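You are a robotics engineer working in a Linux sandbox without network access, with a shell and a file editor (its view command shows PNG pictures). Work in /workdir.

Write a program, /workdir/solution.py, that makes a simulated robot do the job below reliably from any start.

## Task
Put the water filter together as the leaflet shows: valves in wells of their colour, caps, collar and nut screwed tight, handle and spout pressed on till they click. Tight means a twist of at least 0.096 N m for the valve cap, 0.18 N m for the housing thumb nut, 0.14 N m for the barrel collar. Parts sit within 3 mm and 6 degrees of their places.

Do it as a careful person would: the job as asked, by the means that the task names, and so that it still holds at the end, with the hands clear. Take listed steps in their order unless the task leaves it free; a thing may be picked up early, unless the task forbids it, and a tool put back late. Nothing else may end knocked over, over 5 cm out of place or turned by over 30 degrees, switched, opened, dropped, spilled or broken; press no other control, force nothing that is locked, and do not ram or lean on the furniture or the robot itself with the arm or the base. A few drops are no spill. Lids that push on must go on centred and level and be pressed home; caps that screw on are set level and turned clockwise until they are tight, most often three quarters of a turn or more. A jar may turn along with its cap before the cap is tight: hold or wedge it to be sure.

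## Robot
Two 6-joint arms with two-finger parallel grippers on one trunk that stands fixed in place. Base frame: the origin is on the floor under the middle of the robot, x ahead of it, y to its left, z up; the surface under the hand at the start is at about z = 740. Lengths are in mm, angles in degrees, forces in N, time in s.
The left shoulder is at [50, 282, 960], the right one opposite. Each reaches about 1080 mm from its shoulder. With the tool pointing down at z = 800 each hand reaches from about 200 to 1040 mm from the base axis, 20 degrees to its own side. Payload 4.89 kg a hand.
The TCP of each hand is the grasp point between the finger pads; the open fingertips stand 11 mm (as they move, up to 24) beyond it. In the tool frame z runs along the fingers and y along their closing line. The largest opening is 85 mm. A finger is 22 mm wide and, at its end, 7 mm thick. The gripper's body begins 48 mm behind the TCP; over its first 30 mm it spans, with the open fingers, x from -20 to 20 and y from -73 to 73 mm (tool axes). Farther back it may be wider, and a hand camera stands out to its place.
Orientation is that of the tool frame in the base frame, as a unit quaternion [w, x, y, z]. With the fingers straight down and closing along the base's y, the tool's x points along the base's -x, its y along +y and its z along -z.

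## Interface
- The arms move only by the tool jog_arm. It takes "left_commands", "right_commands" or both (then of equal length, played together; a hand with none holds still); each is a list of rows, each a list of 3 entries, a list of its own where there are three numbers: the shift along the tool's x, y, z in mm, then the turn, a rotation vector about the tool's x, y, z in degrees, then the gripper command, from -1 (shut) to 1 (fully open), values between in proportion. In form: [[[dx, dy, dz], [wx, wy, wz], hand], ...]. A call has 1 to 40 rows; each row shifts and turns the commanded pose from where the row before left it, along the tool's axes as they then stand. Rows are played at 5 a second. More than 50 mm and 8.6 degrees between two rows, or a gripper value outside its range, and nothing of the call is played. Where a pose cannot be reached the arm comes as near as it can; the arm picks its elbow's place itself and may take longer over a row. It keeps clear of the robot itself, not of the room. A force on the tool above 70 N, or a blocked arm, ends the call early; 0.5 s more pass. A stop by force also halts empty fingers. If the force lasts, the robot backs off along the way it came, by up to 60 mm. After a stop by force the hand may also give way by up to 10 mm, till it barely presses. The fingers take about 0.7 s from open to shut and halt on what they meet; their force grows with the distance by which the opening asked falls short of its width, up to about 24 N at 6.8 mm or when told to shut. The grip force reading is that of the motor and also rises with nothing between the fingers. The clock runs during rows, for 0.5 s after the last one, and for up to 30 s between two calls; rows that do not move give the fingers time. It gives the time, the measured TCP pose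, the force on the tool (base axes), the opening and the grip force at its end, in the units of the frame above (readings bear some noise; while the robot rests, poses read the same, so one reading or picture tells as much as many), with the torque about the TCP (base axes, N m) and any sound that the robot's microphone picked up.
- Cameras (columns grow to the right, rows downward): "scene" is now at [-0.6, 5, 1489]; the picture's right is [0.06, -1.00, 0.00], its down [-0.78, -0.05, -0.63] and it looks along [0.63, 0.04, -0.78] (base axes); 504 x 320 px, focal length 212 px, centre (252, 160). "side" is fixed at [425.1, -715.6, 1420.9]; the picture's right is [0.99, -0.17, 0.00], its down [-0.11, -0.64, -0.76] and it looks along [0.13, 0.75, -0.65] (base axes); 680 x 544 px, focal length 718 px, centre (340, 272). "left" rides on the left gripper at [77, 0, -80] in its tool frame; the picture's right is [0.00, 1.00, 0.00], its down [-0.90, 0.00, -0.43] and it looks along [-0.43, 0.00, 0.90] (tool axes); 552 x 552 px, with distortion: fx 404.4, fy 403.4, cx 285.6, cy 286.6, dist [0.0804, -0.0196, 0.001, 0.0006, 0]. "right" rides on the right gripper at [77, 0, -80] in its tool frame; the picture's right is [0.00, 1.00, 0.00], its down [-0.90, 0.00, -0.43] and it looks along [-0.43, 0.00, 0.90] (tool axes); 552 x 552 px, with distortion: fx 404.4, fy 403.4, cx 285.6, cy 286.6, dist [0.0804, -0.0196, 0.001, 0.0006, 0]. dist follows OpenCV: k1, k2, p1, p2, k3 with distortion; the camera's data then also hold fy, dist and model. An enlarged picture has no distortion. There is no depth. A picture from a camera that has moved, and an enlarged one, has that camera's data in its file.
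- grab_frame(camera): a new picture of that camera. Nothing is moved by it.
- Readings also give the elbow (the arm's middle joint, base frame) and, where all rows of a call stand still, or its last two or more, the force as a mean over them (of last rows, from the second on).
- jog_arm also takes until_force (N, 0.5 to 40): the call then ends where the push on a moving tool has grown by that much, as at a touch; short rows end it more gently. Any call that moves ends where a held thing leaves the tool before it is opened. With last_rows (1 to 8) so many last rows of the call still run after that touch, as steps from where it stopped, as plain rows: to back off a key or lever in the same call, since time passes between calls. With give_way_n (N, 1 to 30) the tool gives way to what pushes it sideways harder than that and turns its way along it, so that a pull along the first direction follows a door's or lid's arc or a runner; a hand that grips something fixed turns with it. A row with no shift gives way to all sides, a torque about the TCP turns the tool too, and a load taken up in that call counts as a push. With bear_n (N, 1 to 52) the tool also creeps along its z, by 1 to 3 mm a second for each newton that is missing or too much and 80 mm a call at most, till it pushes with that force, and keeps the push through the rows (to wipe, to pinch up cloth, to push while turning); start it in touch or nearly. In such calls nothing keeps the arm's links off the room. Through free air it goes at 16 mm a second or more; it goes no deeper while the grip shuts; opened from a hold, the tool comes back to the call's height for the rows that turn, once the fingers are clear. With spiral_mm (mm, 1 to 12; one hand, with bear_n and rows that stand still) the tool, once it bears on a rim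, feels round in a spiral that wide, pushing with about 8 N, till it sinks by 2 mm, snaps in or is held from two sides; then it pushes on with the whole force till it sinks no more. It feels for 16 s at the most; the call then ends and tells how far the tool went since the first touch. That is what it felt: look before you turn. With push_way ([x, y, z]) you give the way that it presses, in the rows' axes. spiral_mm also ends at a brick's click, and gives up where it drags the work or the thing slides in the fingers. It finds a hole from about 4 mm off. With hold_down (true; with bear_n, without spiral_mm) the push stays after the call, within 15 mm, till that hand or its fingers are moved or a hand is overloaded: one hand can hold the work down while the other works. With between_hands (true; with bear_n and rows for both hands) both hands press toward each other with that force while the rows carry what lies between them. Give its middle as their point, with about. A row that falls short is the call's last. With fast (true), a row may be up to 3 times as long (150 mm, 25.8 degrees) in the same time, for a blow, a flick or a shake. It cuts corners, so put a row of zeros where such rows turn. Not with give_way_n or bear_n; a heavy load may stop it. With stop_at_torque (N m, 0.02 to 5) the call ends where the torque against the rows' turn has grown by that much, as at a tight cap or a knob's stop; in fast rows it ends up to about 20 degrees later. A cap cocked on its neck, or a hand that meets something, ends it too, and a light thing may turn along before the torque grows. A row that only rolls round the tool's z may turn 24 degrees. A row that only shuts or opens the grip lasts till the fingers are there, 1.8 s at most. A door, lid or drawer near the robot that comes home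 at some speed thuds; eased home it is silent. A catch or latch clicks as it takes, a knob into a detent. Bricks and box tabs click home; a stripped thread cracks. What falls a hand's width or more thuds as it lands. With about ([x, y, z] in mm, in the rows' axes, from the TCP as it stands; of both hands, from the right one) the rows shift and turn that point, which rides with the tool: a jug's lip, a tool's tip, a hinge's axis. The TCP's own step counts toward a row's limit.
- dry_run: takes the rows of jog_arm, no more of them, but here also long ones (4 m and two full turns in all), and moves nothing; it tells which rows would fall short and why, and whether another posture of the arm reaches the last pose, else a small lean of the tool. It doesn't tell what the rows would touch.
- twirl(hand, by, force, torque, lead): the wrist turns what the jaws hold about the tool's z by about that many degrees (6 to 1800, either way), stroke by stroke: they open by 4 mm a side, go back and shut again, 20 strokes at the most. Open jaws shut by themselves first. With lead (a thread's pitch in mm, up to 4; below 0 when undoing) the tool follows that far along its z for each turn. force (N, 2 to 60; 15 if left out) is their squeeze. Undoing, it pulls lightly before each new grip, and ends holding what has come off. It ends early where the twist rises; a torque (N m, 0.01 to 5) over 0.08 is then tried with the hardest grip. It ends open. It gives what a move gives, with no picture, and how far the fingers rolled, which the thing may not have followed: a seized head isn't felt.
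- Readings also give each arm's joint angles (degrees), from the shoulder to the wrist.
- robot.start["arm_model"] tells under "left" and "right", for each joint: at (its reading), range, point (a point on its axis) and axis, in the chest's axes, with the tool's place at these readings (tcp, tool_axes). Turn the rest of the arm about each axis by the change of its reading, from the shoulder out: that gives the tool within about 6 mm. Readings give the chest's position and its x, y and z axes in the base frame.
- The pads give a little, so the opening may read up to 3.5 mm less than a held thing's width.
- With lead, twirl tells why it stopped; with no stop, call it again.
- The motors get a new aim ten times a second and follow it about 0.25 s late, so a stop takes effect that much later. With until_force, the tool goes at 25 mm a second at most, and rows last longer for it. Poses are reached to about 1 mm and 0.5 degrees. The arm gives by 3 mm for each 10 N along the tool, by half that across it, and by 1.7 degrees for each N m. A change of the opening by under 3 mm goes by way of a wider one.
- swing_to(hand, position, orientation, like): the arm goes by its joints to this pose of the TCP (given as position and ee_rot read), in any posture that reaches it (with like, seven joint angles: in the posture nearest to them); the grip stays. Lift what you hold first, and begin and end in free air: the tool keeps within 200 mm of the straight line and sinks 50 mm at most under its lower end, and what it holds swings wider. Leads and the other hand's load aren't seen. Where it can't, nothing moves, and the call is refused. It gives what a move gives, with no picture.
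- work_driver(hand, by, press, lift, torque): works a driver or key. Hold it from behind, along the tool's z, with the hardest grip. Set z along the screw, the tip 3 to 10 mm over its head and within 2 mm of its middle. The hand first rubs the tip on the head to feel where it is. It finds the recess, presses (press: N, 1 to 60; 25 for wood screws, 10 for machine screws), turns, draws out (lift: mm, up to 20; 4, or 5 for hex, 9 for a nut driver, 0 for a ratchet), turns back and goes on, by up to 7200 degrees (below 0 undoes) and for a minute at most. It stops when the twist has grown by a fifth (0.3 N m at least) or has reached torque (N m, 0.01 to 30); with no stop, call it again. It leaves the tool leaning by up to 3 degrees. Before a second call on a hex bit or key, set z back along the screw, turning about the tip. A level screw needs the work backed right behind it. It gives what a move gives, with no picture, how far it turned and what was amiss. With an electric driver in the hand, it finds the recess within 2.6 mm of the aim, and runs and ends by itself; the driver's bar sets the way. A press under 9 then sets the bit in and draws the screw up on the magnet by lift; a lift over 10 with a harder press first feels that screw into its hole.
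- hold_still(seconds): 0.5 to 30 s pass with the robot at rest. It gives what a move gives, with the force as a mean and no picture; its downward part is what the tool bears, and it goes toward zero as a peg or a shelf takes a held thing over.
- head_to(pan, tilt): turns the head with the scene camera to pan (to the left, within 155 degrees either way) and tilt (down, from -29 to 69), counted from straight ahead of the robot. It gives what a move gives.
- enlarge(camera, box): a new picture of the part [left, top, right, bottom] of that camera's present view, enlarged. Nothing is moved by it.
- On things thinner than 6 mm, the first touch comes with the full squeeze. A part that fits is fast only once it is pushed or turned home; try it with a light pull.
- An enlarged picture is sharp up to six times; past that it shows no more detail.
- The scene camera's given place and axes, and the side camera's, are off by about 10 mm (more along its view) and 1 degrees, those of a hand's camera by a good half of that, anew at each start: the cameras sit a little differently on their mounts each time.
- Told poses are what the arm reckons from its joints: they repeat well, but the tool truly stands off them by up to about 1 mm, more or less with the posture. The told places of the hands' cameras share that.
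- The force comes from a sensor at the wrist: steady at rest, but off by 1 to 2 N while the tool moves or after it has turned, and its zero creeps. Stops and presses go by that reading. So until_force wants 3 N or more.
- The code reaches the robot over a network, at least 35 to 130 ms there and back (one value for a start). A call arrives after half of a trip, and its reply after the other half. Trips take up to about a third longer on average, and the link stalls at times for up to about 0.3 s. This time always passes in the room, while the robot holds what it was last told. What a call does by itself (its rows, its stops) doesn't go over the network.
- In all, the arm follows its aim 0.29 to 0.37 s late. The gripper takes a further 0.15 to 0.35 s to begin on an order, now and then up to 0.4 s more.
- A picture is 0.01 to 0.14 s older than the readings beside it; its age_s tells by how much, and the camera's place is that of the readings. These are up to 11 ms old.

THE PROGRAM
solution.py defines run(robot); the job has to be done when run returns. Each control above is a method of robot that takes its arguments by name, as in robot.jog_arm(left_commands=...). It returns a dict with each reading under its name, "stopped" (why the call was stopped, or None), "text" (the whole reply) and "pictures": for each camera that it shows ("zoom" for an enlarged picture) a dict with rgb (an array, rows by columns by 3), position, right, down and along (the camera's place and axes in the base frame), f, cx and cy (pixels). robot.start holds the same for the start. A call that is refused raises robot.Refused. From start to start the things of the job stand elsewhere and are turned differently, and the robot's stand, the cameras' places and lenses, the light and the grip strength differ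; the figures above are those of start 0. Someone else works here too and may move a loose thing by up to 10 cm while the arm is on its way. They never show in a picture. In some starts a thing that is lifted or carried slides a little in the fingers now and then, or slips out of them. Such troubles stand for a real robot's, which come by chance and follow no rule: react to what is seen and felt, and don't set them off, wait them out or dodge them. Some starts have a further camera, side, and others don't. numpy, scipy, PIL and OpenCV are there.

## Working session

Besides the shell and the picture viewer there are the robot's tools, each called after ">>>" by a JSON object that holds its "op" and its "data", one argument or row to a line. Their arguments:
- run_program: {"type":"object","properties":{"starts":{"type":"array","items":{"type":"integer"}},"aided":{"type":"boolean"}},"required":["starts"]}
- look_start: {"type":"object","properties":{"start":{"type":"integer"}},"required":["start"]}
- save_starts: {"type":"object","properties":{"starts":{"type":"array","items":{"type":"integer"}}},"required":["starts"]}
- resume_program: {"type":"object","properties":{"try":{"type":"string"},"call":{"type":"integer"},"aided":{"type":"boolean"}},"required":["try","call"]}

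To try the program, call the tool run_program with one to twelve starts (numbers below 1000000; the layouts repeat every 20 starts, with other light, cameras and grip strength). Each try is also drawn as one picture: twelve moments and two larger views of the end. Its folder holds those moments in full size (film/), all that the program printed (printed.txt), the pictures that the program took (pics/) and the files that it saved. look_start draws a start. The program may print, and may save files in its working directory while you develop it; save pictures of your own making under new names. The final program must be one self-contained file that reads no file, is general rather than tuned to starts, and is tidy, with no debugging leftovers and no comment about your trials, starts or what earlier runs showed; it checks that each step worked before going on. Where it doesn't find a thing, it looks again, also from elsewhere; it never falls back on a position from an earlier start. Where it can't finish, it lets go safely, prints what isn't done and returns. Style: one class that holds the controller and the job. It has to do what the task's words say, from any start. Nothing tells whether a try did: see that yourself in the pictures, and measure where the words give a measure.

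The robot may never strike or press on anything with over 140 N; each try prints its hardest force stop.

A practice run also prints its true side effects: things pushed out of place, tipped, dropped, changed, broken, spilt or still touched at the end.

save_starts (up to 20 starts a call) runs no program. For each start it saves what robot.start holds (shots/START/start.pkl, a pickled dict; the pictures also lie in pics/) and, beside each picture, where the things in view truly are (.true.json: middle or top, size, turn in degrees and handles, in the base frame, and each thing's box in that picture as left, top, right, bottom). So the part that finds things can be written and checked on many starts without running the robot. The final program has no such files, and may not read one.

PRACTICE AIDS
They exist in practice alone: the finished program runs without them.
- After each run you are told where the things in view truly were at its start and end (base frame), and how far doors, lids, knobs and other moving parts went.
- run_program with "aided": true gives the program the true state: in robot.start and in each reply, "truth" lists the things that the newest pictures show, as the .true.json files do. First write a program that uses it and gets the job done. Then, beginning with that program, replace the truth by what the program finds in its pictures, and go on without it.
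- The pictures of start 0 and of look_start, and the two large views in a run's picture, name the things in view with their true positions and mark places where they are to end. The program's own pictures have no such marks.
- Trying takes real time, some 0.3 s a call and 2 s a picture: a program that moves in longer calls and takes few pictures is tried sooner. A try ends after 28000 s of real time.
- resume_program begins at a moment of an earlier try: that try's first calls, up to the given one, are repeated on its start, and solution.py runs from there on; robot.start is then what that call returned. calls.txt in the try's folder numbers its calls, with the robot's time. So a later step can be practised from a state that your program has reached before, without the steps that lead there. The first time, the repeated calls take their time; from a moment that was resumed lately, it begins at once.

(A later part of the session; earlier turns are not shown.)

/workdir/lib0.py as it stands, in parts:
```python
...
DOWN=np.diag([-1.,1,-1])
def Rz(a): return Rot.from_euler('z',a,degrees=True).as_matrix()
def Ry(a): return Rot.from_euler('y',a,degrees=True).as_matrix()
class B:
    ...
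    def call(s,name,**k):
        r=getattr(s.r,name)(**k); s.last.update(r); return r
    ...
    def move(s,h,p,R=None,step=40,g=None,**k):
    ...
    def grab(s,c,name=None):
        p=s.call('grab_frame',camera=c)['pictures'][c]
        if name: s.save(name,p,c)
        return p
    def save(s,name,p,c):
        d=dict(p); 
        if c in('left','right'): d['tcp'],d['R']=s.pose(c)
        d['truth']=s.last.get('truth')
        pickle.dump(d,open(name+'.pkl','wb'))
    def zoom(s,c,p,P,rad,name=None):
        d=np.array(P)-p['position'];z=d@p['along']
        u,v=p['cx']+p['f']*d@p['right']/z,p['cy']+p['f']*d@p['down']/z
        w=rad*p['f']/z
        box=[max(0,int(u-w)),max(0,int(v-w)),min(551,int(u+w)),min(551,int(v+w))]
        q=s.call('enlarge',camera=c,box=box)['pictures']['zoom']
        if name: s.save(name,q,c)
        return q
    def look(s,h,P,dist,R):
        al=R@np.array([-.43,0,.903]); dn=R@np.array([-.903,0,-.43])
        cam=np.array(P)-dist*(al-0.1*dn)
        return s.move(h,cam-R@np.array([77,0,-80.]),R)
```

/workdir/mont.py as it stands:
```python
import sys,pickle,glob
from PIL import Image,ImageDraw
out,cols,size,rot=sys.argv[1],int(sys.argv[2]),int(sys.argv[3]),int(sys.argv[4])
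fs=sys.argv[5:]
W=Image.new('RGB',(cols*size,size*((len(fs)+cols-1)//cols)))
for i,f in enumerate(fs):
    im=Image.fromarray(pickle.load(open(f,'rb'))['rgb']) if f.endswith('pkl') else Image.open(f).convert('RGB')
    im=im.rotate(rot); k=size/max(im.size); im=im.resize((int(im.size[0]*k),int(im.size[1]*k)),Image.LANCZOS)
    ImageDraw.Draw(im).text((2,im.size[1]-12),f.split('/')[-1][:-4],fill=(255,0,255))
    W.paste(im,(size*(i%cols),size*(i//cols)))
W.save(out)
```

View /workdir/v/m.png

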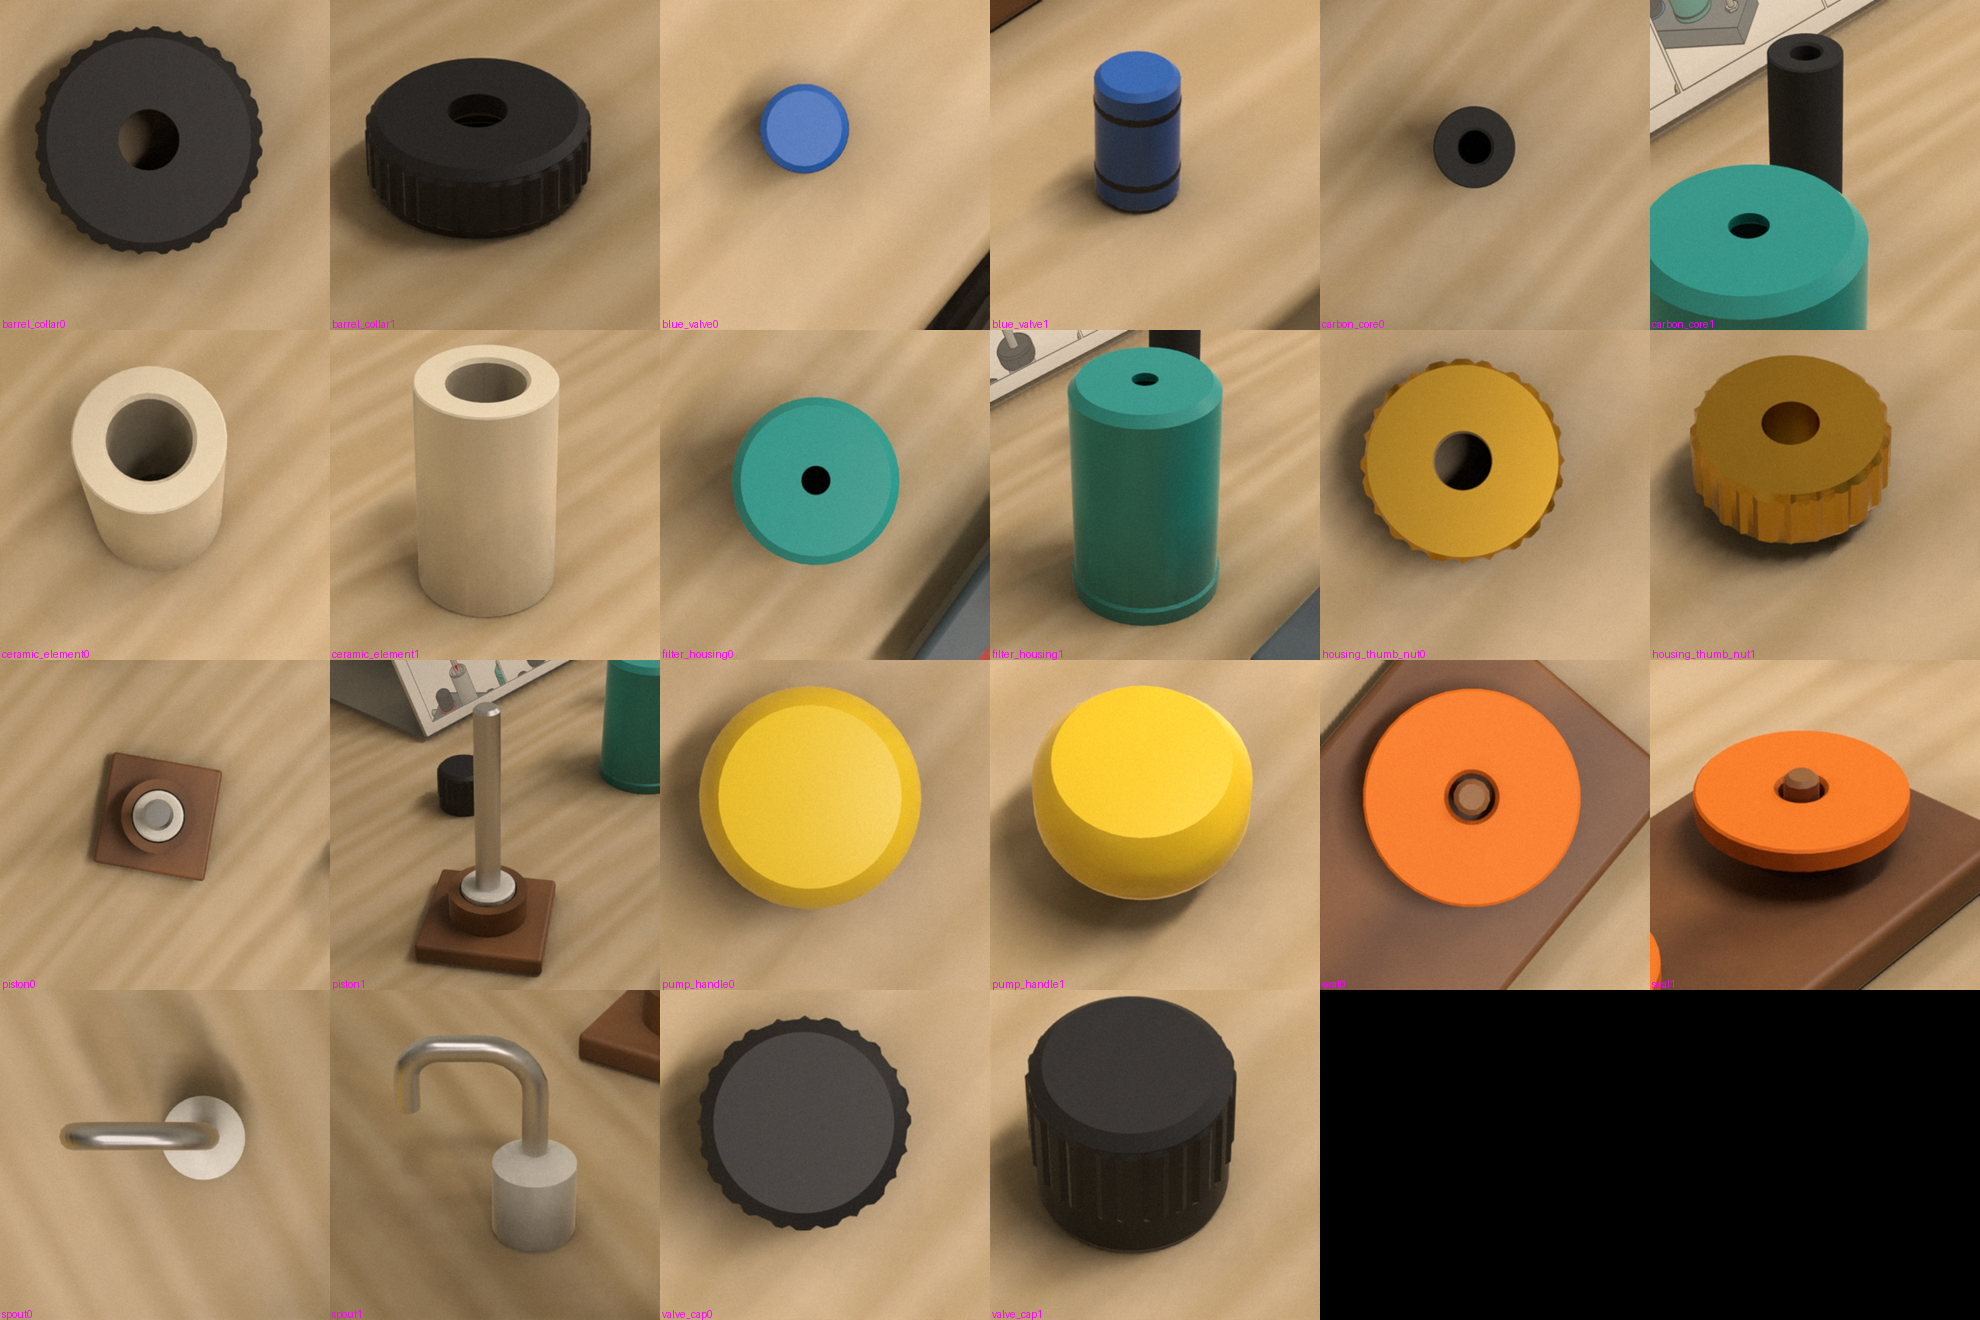

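View /workdir/v/m2.png

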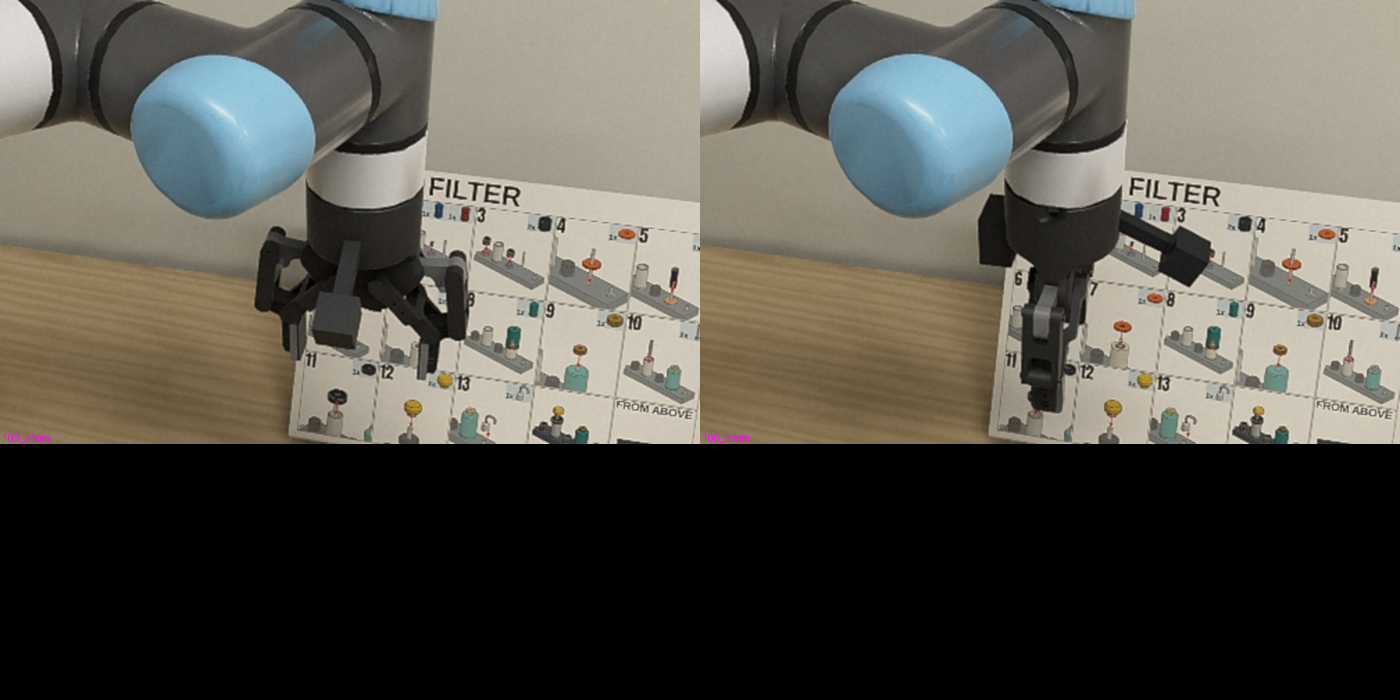

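```bash
cd /workdir; cat > ba.py <<'E'
import pickle,numpy as np,cv2,glob
from scipy.spatial.transform import Rotation as Rot
from scipy.optimize import least_squares
P=[pickle.load(open(f'runs/004_start5/cal{k}.pkl','rb')) for k in range(8)]
for p in P:
    A=np.c_[p['right'],p['down'],p['along']]
    print(np.round(p['R'].T@(p['position']-p['tcp']),2),np.round((p['R'].T@A).T.ravel(),4))
sift=cv2.SIFT_create(contrastThreshold=0.015)
F=[]
for p in P:
    k,d=sift.detectAndCompute(cv2.cvtColor(p['rgb'],cv2.COLOR_RGB2GRAY),None)
    K=np.array([[p['f'],0,p['cx']],[0,p['fy'],p['cy']],[0,0,1]])
    uv=np.array([q.pt for q in k])-0.25+0.5
    n=cv2.undistortPoints(uv[:,None],K,p['dist'])[:,0]
    F.append((np.c_[n,np.ones(len(n))],d))
M=[]
for i in range(8):
    for j in range(i):
        m=cv2.BFMatcher().knnMatch(F[i][1],F[j][1],k=2)
        m=[a for a,b in m if a.distance<.7*b.distance]
        if m: M.append((i,j,F[i][0][[a.queryIdx for a in m]],F[j][0][[a.trainIdx for a in m]]))
def cam(p,x):
    A=np.c_[p['right'],p['down'],p['along']]
    return p['position']+A@x[:3],A@Rot.from_rotvec(np.radians(x[3:6])).as_matrix()
def res(x):
    o=[]
    for i,j,a,b in M:
        Ci,Ri=cam(P[i],x);Cj,Rj=cam(P[j],x)
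        a=a@Ri.T;b=b@Rj.T
        n=np.cross(Cj-Ci,a);n/=np.linalg.norm(n,axis=1)[:,None]
        o.append((n*b).sum(1)/np.linalg.norm(b,axis=1)*400)
    return np.concatenate(o)
x=np.zeros(6)
for s in (5,1,.3):
    x=least_squares(res,x,loss='cauchy',f_scale=s).x;r=res(x);print(x.round(3),len(r),(abs(r)<.5).sum(),np.median(abs(r)))
np.save('x5.npy',x)
E
python3 ba.py;  python3 mont.py v/m.png 4 450 0 runs/004_start5/cal?.pkl
```

```text
[ 77.4   -0.28 -79.5 ] [ 1.000e-04  1.000e+00  6.000e-04 -9.020e-01  2.000e-04 -4.317e-01
 -4.317e-01 -5.000e-04  9.020e-01]
[ 77.22  -0.57 -79.23] [-1.000e-03  1.000e+00 -1.000e-03 -9.025e-01 -1.300e-03 -4.308e-01
 -4.308e-01  5.000e-04  9.024e-01]
[ 77.79  -0.2  -79.44] [-5.0000e-04  1.0001e+00 -5.0000e-04 -9.0170e-01 -7.0000e-04 -4.3240e-01
 -4.3240e-01  2.0000e-04  9.0160e-01]
[ 77.36   0.78 -79.58] [-6.000e-04  1.000e+00  1.900e-03 -9.020e-01  2.000e-04 -4.317e-01
 -4.317e-01 -2.000e-03  9.020e-01]
[ 76.41  -0.6  -79.39] [-2.000e-04  1.000e+00 -1.400e-03 -9.031e-01 -9.000e-04 -4.296e-01
 -4.295e-01  1.100e-03  9.031e-01]
[ 7.584e+01 -1.000e-02 -7.952e+01] [ 0.0018  1.      0.002  -0.9041  0.0025 -0.4273 -0.4273 -0.001   0.904 ]
[ 77.71  -0.6  -79.78] [-0.0026  1.     -0.0032 -0.9023 -0.0037 -0.431  -0.431   0.0017  0.9023]
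[ 77.38  -0.55 -79.44] [-3.000e-04  1.000e+00 -2.300e-03 -9.023e-01 -1.100e-03 -4.311e-01
 -4.311e-01  1.900e-03  9.023e-01]
[ 1.373 -8.53   2.245 -0.45  -0.729  0.935] 1799 460 2.01916520540237
[-0.968 -5.31   1.46  -0.051 -0.367  0.776] 1799 577 1.960067359488853
[-0.983 -5.003  1.214 -0.006 -0.356  0.775] 1799 573 1.9879858115572973
```

View /workdir/v/m.png

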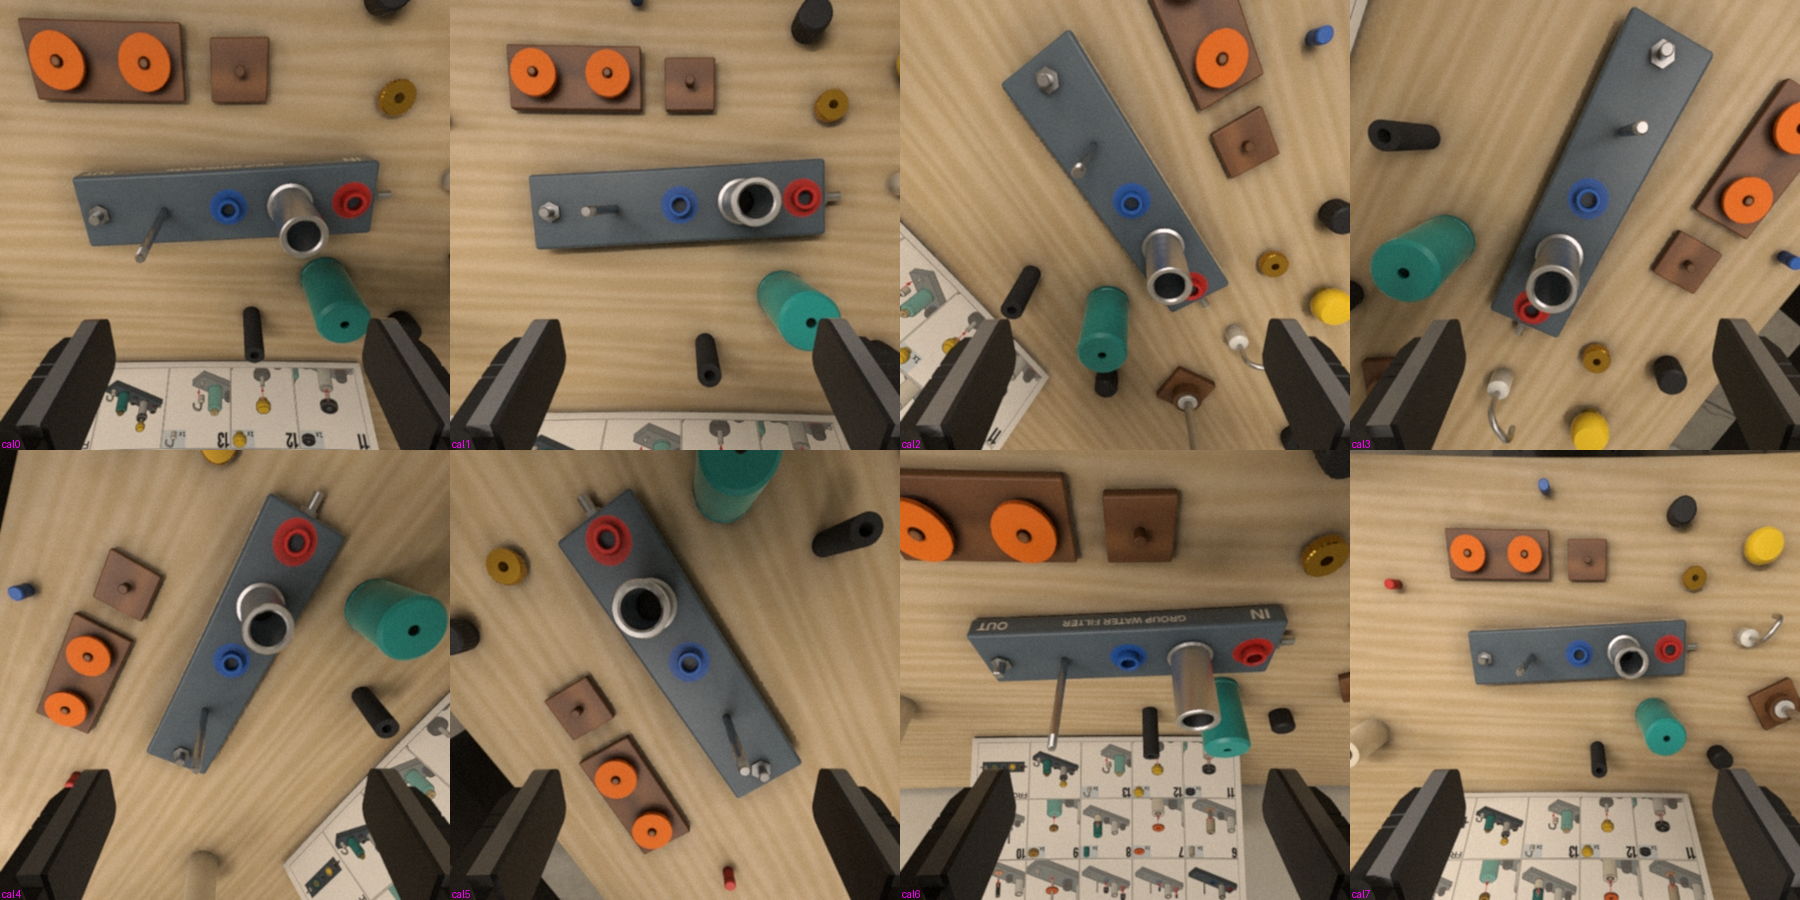

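```bash
cd /workdir; cat > main.py <<'E'
def run(robot):
    b=B(robot)
    np.set_printoptions(precision=2,suppress=True)
    c=np.array([444,46,765.])
    b.move('right',[450,-450,1100],DOWN)
    h='left'
    def show(t): print(t,b.last['time_s'],b.last['left_position'],b.last['left_ee_rot'],b.last['left_force'],b.last['left_ft_torque'],b.last['left_gripper_width'],b.last['left_grip_force'])
    show('start')
    b.move(h,[450,100,1000],DOWN);show('moved')
    for i in range(3): b.call('hold_still',seconds=.5);show('hold')
    for i in range(3): b.call('jog_arm',left_commands=[[[0,0,0],[0,0,0],1]]);show('zero')
    for i in range(4): b.call('jog_arm',left_commands=[[[0.2,0.3,0.1],[0,0,0],1]]);show('small')
    for i in range(4): b.call('jog_arm',left_commands=[[[0,40*(-1)**i,0],[0,0,0],1]]*3);show('big')
    b.call('hold_still',seconds=.5);show('hold')
    for g in (.5,0,-.25,-.5,-.75,-1,1):
        b.call('jog_arm',left_commands=[[[0,0,0],[0,0,0],g]]);show('g%s'%g)
        b.call('hold_still',seconds=.5);show('hold')
        b.grab(h,'g%s'%g)
    k=0
    for yaw,pitch,dist in [(0,0,330),(0,20,330),(60,0,330),(120,10,300),(-60,0,330),(-120,10,300),(0,-30,330),(0,10,450),(0,0,260),(90,0,260),(-90,0,260),(0,-38,300)]:
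        r=b.look(h,c,dist,Rz(yaw)@Ry(pitch)@DOWN)
        b.call('hold_still',seconds=1)
        p=b.grab(h,f'cal{k:02}');k+=1
        if abs(yaw)>=90: b.look(h,c,dist,DOWN)
    ax=np.array([np.cos(np.radians(-87)),np.sin(np.radians(-87)),0])
    for k,t in enumerate([-90,0,90]): b.zoom(h,p,c+ax*t+[0,0,35],70,f'basez{k}')
    T={}
    for t in robot.start['truth']: T[t['name']]=t
    for n in ['valve cap','barrel collar','piston','spout','pump handle','housing thumb nut','filter housing','carbon core','blue valve','seal','ceramic element']:
        t=T[n];P=np.array(t['centre'])
        rad=max(t['size'])*.62+10
        for j,(yaw,pitch,dist) in enumerate([(-50,15,330),(-50,-42,440)]):
            if n=='spout' : yaw=61
            if n=='carbon core' : yaw=-10
            r=b.look(h,P,dist,Rz(yaw)@Ry(pitch)@DOWN)
            b.call('hold_still',seconds=1)
            p=b.grab(h)
            b.zoom(h,p,P,max(rad,25),n.replace(' ','_')+str(j))
E
cat lib0.py main.py > solution.py
```

```text
(no output)
```

>>> {"op": "run_program", "data": {
  "starts": [5],
  "aided": true
}}

```text
start 5: the program ran to its end; ended at 201 s after 169 calls; force stops 0; side effects: none; picture: runs/005_start5/film.png
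truly, at the start (base frame, mm): filter base middle [444.0, 46.0, 801.0], turned -87.0 degrees; red valve middle [357.0, -200.0, 751.0], turned 3.0 degrees; blue valve middle [244.0, -2.0, 751.0], turned 39.0 degrees; seal middle [319.0, -28.0, 760.0], turned -90.0 degrees; seal middle [319.0, -98.0, 760.0], turned -90.0 degrees; carbon core middle [597.0, 66.0, 775.0], turned -124.0 degrees; ceramic element middle [568.0, -265.0, 775.0], turned -2.0 degrees; filter housing middle [543.0, 149.0, 782.0], turned 145.0 degrees; piston middle [524.0, 323.0, 806.0], turned -60.0 degrees; valve cap middle [606.0, 249.0, 753.0], turned -124.0 degrees; valve cap middle [272.0, 164.0, 753.0], turned 107.0 degrees; housing thumb nut middle [348.0, 189.0, 747.0], turned -72.0 degrees; barrel collar middle [423.0, 489.0, 748.0], turned -106.0 degrees; pump handle middle [313.0, 266.0, 756.0], turned 156.0 degrees; spout middle [413.0, 272.0, 771.0], turned 151.0 degrees; leaflet middle [769.0, -1.0, 873.0], turned -90.0 degrees
truly, at the end (base frame, mm): filter base middle [444.0, 46.0, 801.0], turned -87.0 degrees; red valve middle [357.0, -200.0, 751.0], turned 3.0 degrees; blue valve middle [244.0, -2.0, 751.0], turned 39.0 degrees; seal middle [319.0, -28.0, 760.0], turned -90.0 degrees; seal middle [319.0, -98.0, 760.0], turned -90.0 degrees; carbon core middle [597.0, 66.0, 775.0], turned -124.0 degrees; ceramic element middle [568.0, -265.0, 775.0], turned -2.0 degrees; filter housing middle [543.0, 149.0, 782.0], turned 145.0 degrees; piston middle [524.0, 323.0, 806.0], turned -60.0 degrees; valve cap middle [606.0, 249.0, 753.0], turned -124.0 degrees; valve cap middle [272.0, 164.0, 753.0], turned 107.0 degrees; housing thumb nut middle [348.0, 189.0, 747.0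], turned -72.0 degrees; barrel collar middle [423.0, 489.0, 748.0], turned -106.0 degrees; pump handle middle [313.0, 266.0, 756.0], turned 156.0 degrees; spout middle [413.0, 272.0, 771.0], turned 151.0 degrees; seal rest middle [319.0, -63.0, 753.0], turned -90.0 degrees
ero 12.1 [449.7, 99.7, 1000.3] [0.0, 0.0, 1.0, 0.0] [0.6, 0.4, 0.3] [-0.07, 0.11, -0.01] 85.2 0.0
small 13.0 [449.7, 99.7, 1000.3] [0.0, 0.0, 1.0, 0.0] [0.5, 0.3, 0.3] [-0.05, 0.09, 0.0] 85.2 0.1
small 14.0 [449.6, 100.7, 1000.3] [0.0, 0.0, 1.0, 0.0] [0.9, -0.1, 0.3] [0.01, 0.14, 0.0] 85.2 0.0
small 14.9 [449.6, 100.7, 1000.3] [0.0, 0.0, 1.0, 0.0] [0.4, -0.1, 0.4] [0.01, 0.07, -0.01] 85.2 0.2
small 15.9 [449.6, 100.7, 1000.3] [0.0, 0.0, 1.0, 0.0] [0.5, -0.1, 0.5] [0.02, 0.07, 0.0] 85.2 0.0
big 17.2 [448.7, 221.6, 999.9] [0.0, 0.0, 1.0, -0.002] [1.1, -0.5, 0.1] [0.08, 0.13, 0.0] 85.2 0.1
big 18.6 [448.5, 100.5, 1000.5] [0.0, 0.0, 1.0, 0.002] [0.8, 0.3, 0.6] [-0.05, 0.13, -0.02] 85.2 0.0
big 20.2 [449.2, 220.9, 999.8] [0.0, 0.0, 1.0, -0.002] [1.1, -0.6, 1.1] [0.08, 0.15, -0.01] 85.2 0.0
big 21.5 [448.4, 100.7, 1000.1] [0.0, 0.0, 1.0, 0.002] [0.9, -0.4, 0.6] [0.05, 0.14, 0.0] 85.2 0.1
hold 22.6 [448.6, 101.0, 1000.1] [0.0, 0.0, 1.0, 0.0] [0.6, -0.3, 0.7] [0.05, 0.11, 0.0] 85.2 0.1
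g0.5 24.0 [448.5, 101.0, 1000.1] [0.0, 0.0, 1.0, 0.0] [0.8, -0.2, 0.5] [0.03, 0.13, 0.0] 64.3 0.1
hold 25.1 [448.6, 101.0, 1000.2] [0.0, 0.0, 1.0, 0.0] [1.0, -0.3, 0.6] [0.04, 0.15, 0.0] 64.3 0.1
g0 26.5 [448.6, 101.0, 1000.2] [0.0, 0.0, 1.0, 0.0] [1.1, -0.3, 0.3] [0.04, 0.17, 0.01] 42.5 0.0
hold 27.6 [448.6, 101.0, 1000.2] [0.0, 0.0, 1.0, 0.0] [1.1, -0.5, 0.6] [0.09, 0.16, 0.0] 42.5 0.0
g-0.25 29.1 [448.6, 101.0, 1000.2] [0.0, 0.0, 1.0, 0.0] [1.2, -0.4, 0.7] [0.05, 0.18, 0.0] 32.4 0.0
hold 30.2 [448.5, 101.0, 1000.2] [0.0, 0.0, 1.0, 0.0] [1.0, -0.6, 0.4] [0.09, 0.14, 0.0] 32.4 0.1
g-0.5 31.7 [448.5, 101.0, 1000.1] [0.0, 0.0, 1.0, 0.0] [1.1, -0.6, 0.3] [0.09, 0.17, -0.01] 21.1 0.0
hold 32.8 [448.6, 101.0, 1000.1] [0.0, 0.0, 1.0, 0.0] [1.3, -0.8, 0.7] [0.11, 0.2, -0.01] 21.1 0.0
g-0.75 34.2 [448.5, 101.0, 1000.1] [0.0, 0.0, 1.0, 0.0] [1.2, -0.9, 0.5] [0.12, 0.18, 0.0] 10.3 0.0
hold 35.3 [448.5, 101.0, 1000.1] [0.0, 0.0, 1.0, 0.0] [0.9, -1.0, 0.4] [0.14, 0.13, 0.0] 10.3 0.1
g-1 36.8 [448.6, 101.0, 1000.1] [0.0, 0.0, 1.0, 0.0] [0.8, -1.2, 0.3] [0.16, 0.12, 0.0] 0.0 31.7
hold 37.9 [448.5, 101.0, 1000.1] [0.0, 0.0, 1.0, 0.0] [0.7, -0.9, 0.1] [0.12, 0.1, 0.0] 0.0 31.9
g1 39.8 [448.6, 101.0, 1000.1] [0.0, 0.0, 1.0, 0.0] [0.9, -0.9, 0.4] [0.12, 0.14, 0.0] 85.2 0.1
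hold 40.9 [448.5, 101.0, 1000.1] [0.0, 0.0, 1.0, 0.0] [1.2, -1.2, 0.4] [0.17, 0.17, -0.01] 85.2 0.0
stopped stopped in row 8 (left hand): the arm was blocked (hand on something outside); the commanded pose is now the measured one
```

```bash
cd /workdir; head -8 runs/005_start5/printed.txt; grep -n -i -B3 -A2 "stop\|block" runs/005_start5/calls.txt | head -20; sed -i 's/004_start5\/cal{k}/005_start5\/cal{k:02}/; s/range(8)/range(12)/' ba.py; python3 ba.py | cut -c1-40,200- | grep -v "^ "; python3 ba.py | tail -3; R=runs/005_start5; python3 mont.py v/m.png 6 300 0 $R/g*.pkl $(ls $R/*[a-z]1.pkl | grep -v "/cal\|/g1")
```

```text
start 3.1 [632.8, 448.6, 1065.4] [0.0, 0.0, 1.0, 0.0] [1.2, 0.4, -0.3] [-0.05, 0.18, -0.01] 85.2 0.1
moved 5.9 [449.7, 99.7, 1000.3] [0.001, 0.0, 1.0, 0.001] [0.8, 0.2, 0.7] [-0.03, 0.14, 0.0] 85.2 0.0
hold 7.0 [449.7, 99.8, 1000.3] [0.0, 0.0, 1.0, 0.0] [0.7, 0.3, 0.1] [-0.05, 0.13, 0.0] 85.2 0.0
hold 8.1 [449.7, 99.7, 1000.3] [0.0, 0.0, 1.0, 0.0] [0.7, 0.4, 0.1] [-0.05, 0.11, 0.0] 85.2 0.2
hold 9.2 [449.7, 99.8, 1000.3] [0.0, 0.0, 1.0, 0.0] [0.5, 0.7, 0.4] [-0.1, 0.09, -0.01] 85.2 0.0
zero 10.2 [449.7, 99.7, 1000.3] [0.0, 0.0, 1.0, 0.0] [0.6, 0.3, 0.5] [-0.04, 0.1, 0.0] 85.2 0.0
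zero 11.1 [449.7, 99.8, 1000.3] [0.0, 0.0, 1.0, 0.0] [0.7, 0.4, 0.4] [-0.06, 0.11, 0.0] 85.2 0.1
zero 12.1 [449.7, 99.7, 1000.3] [0.0, 0.0, 1.0, 0.0] [0.6, 0.4, 0.3] [-0.07, 0.11, -0.01] 85.2 0.0
[ 77.4  -0.8 -79.5] [-1.000e-04  1.000e+
[ 77.35  -0.92 -79.29] [ 1.000e-04  1.00
[ 77.63  -0.09 -79.49] [ 3.000e-04  1.00
[ 77.05   0.52 -79.43] [ 3.000e-04  1.00
[ 76.57  -0.73 -79.34] [-7.000e-04  1.00
[ 75.79  -0.26 -79.55] [ 2.000e-04  1.00
[ 77.53  -0.7  -79.64] [-0.0011  1.     
[ 77.47  -1.17 -79.23] [ 4.000e-04  1.00
[ 77.26  -0.58 -79.34] [-1.000e-04  1.00
[ 77.8    0.55 -79.7 ] [ 0.002   1.     
[ 76.3   -0.65 -79.5 ] [ 6.000e-04  1.00
[ 77.59  -0.9  -79.82] [-2.000e-04  1.00
[-2.141 -6.051 -2.026 -0.082 -0.142  0.5
[-1.901 -5.18   2.268  0.016 -0.164  0.3
[-1.8   -5.096  2.296  0.022 -0.178  0.3
[-2.141 -6.051 -2.026 -0.082 -0.142  0.536] 3730 1165 1.6186353553344837
[-1.901 -5.18   2.268  0.016 -0.164  0.388] 3730 1297 1.526217254160704
[-1.8   -5.096  2.296  0.022 -0.178  0.379] 3730 1293 1.5235411217336547
```

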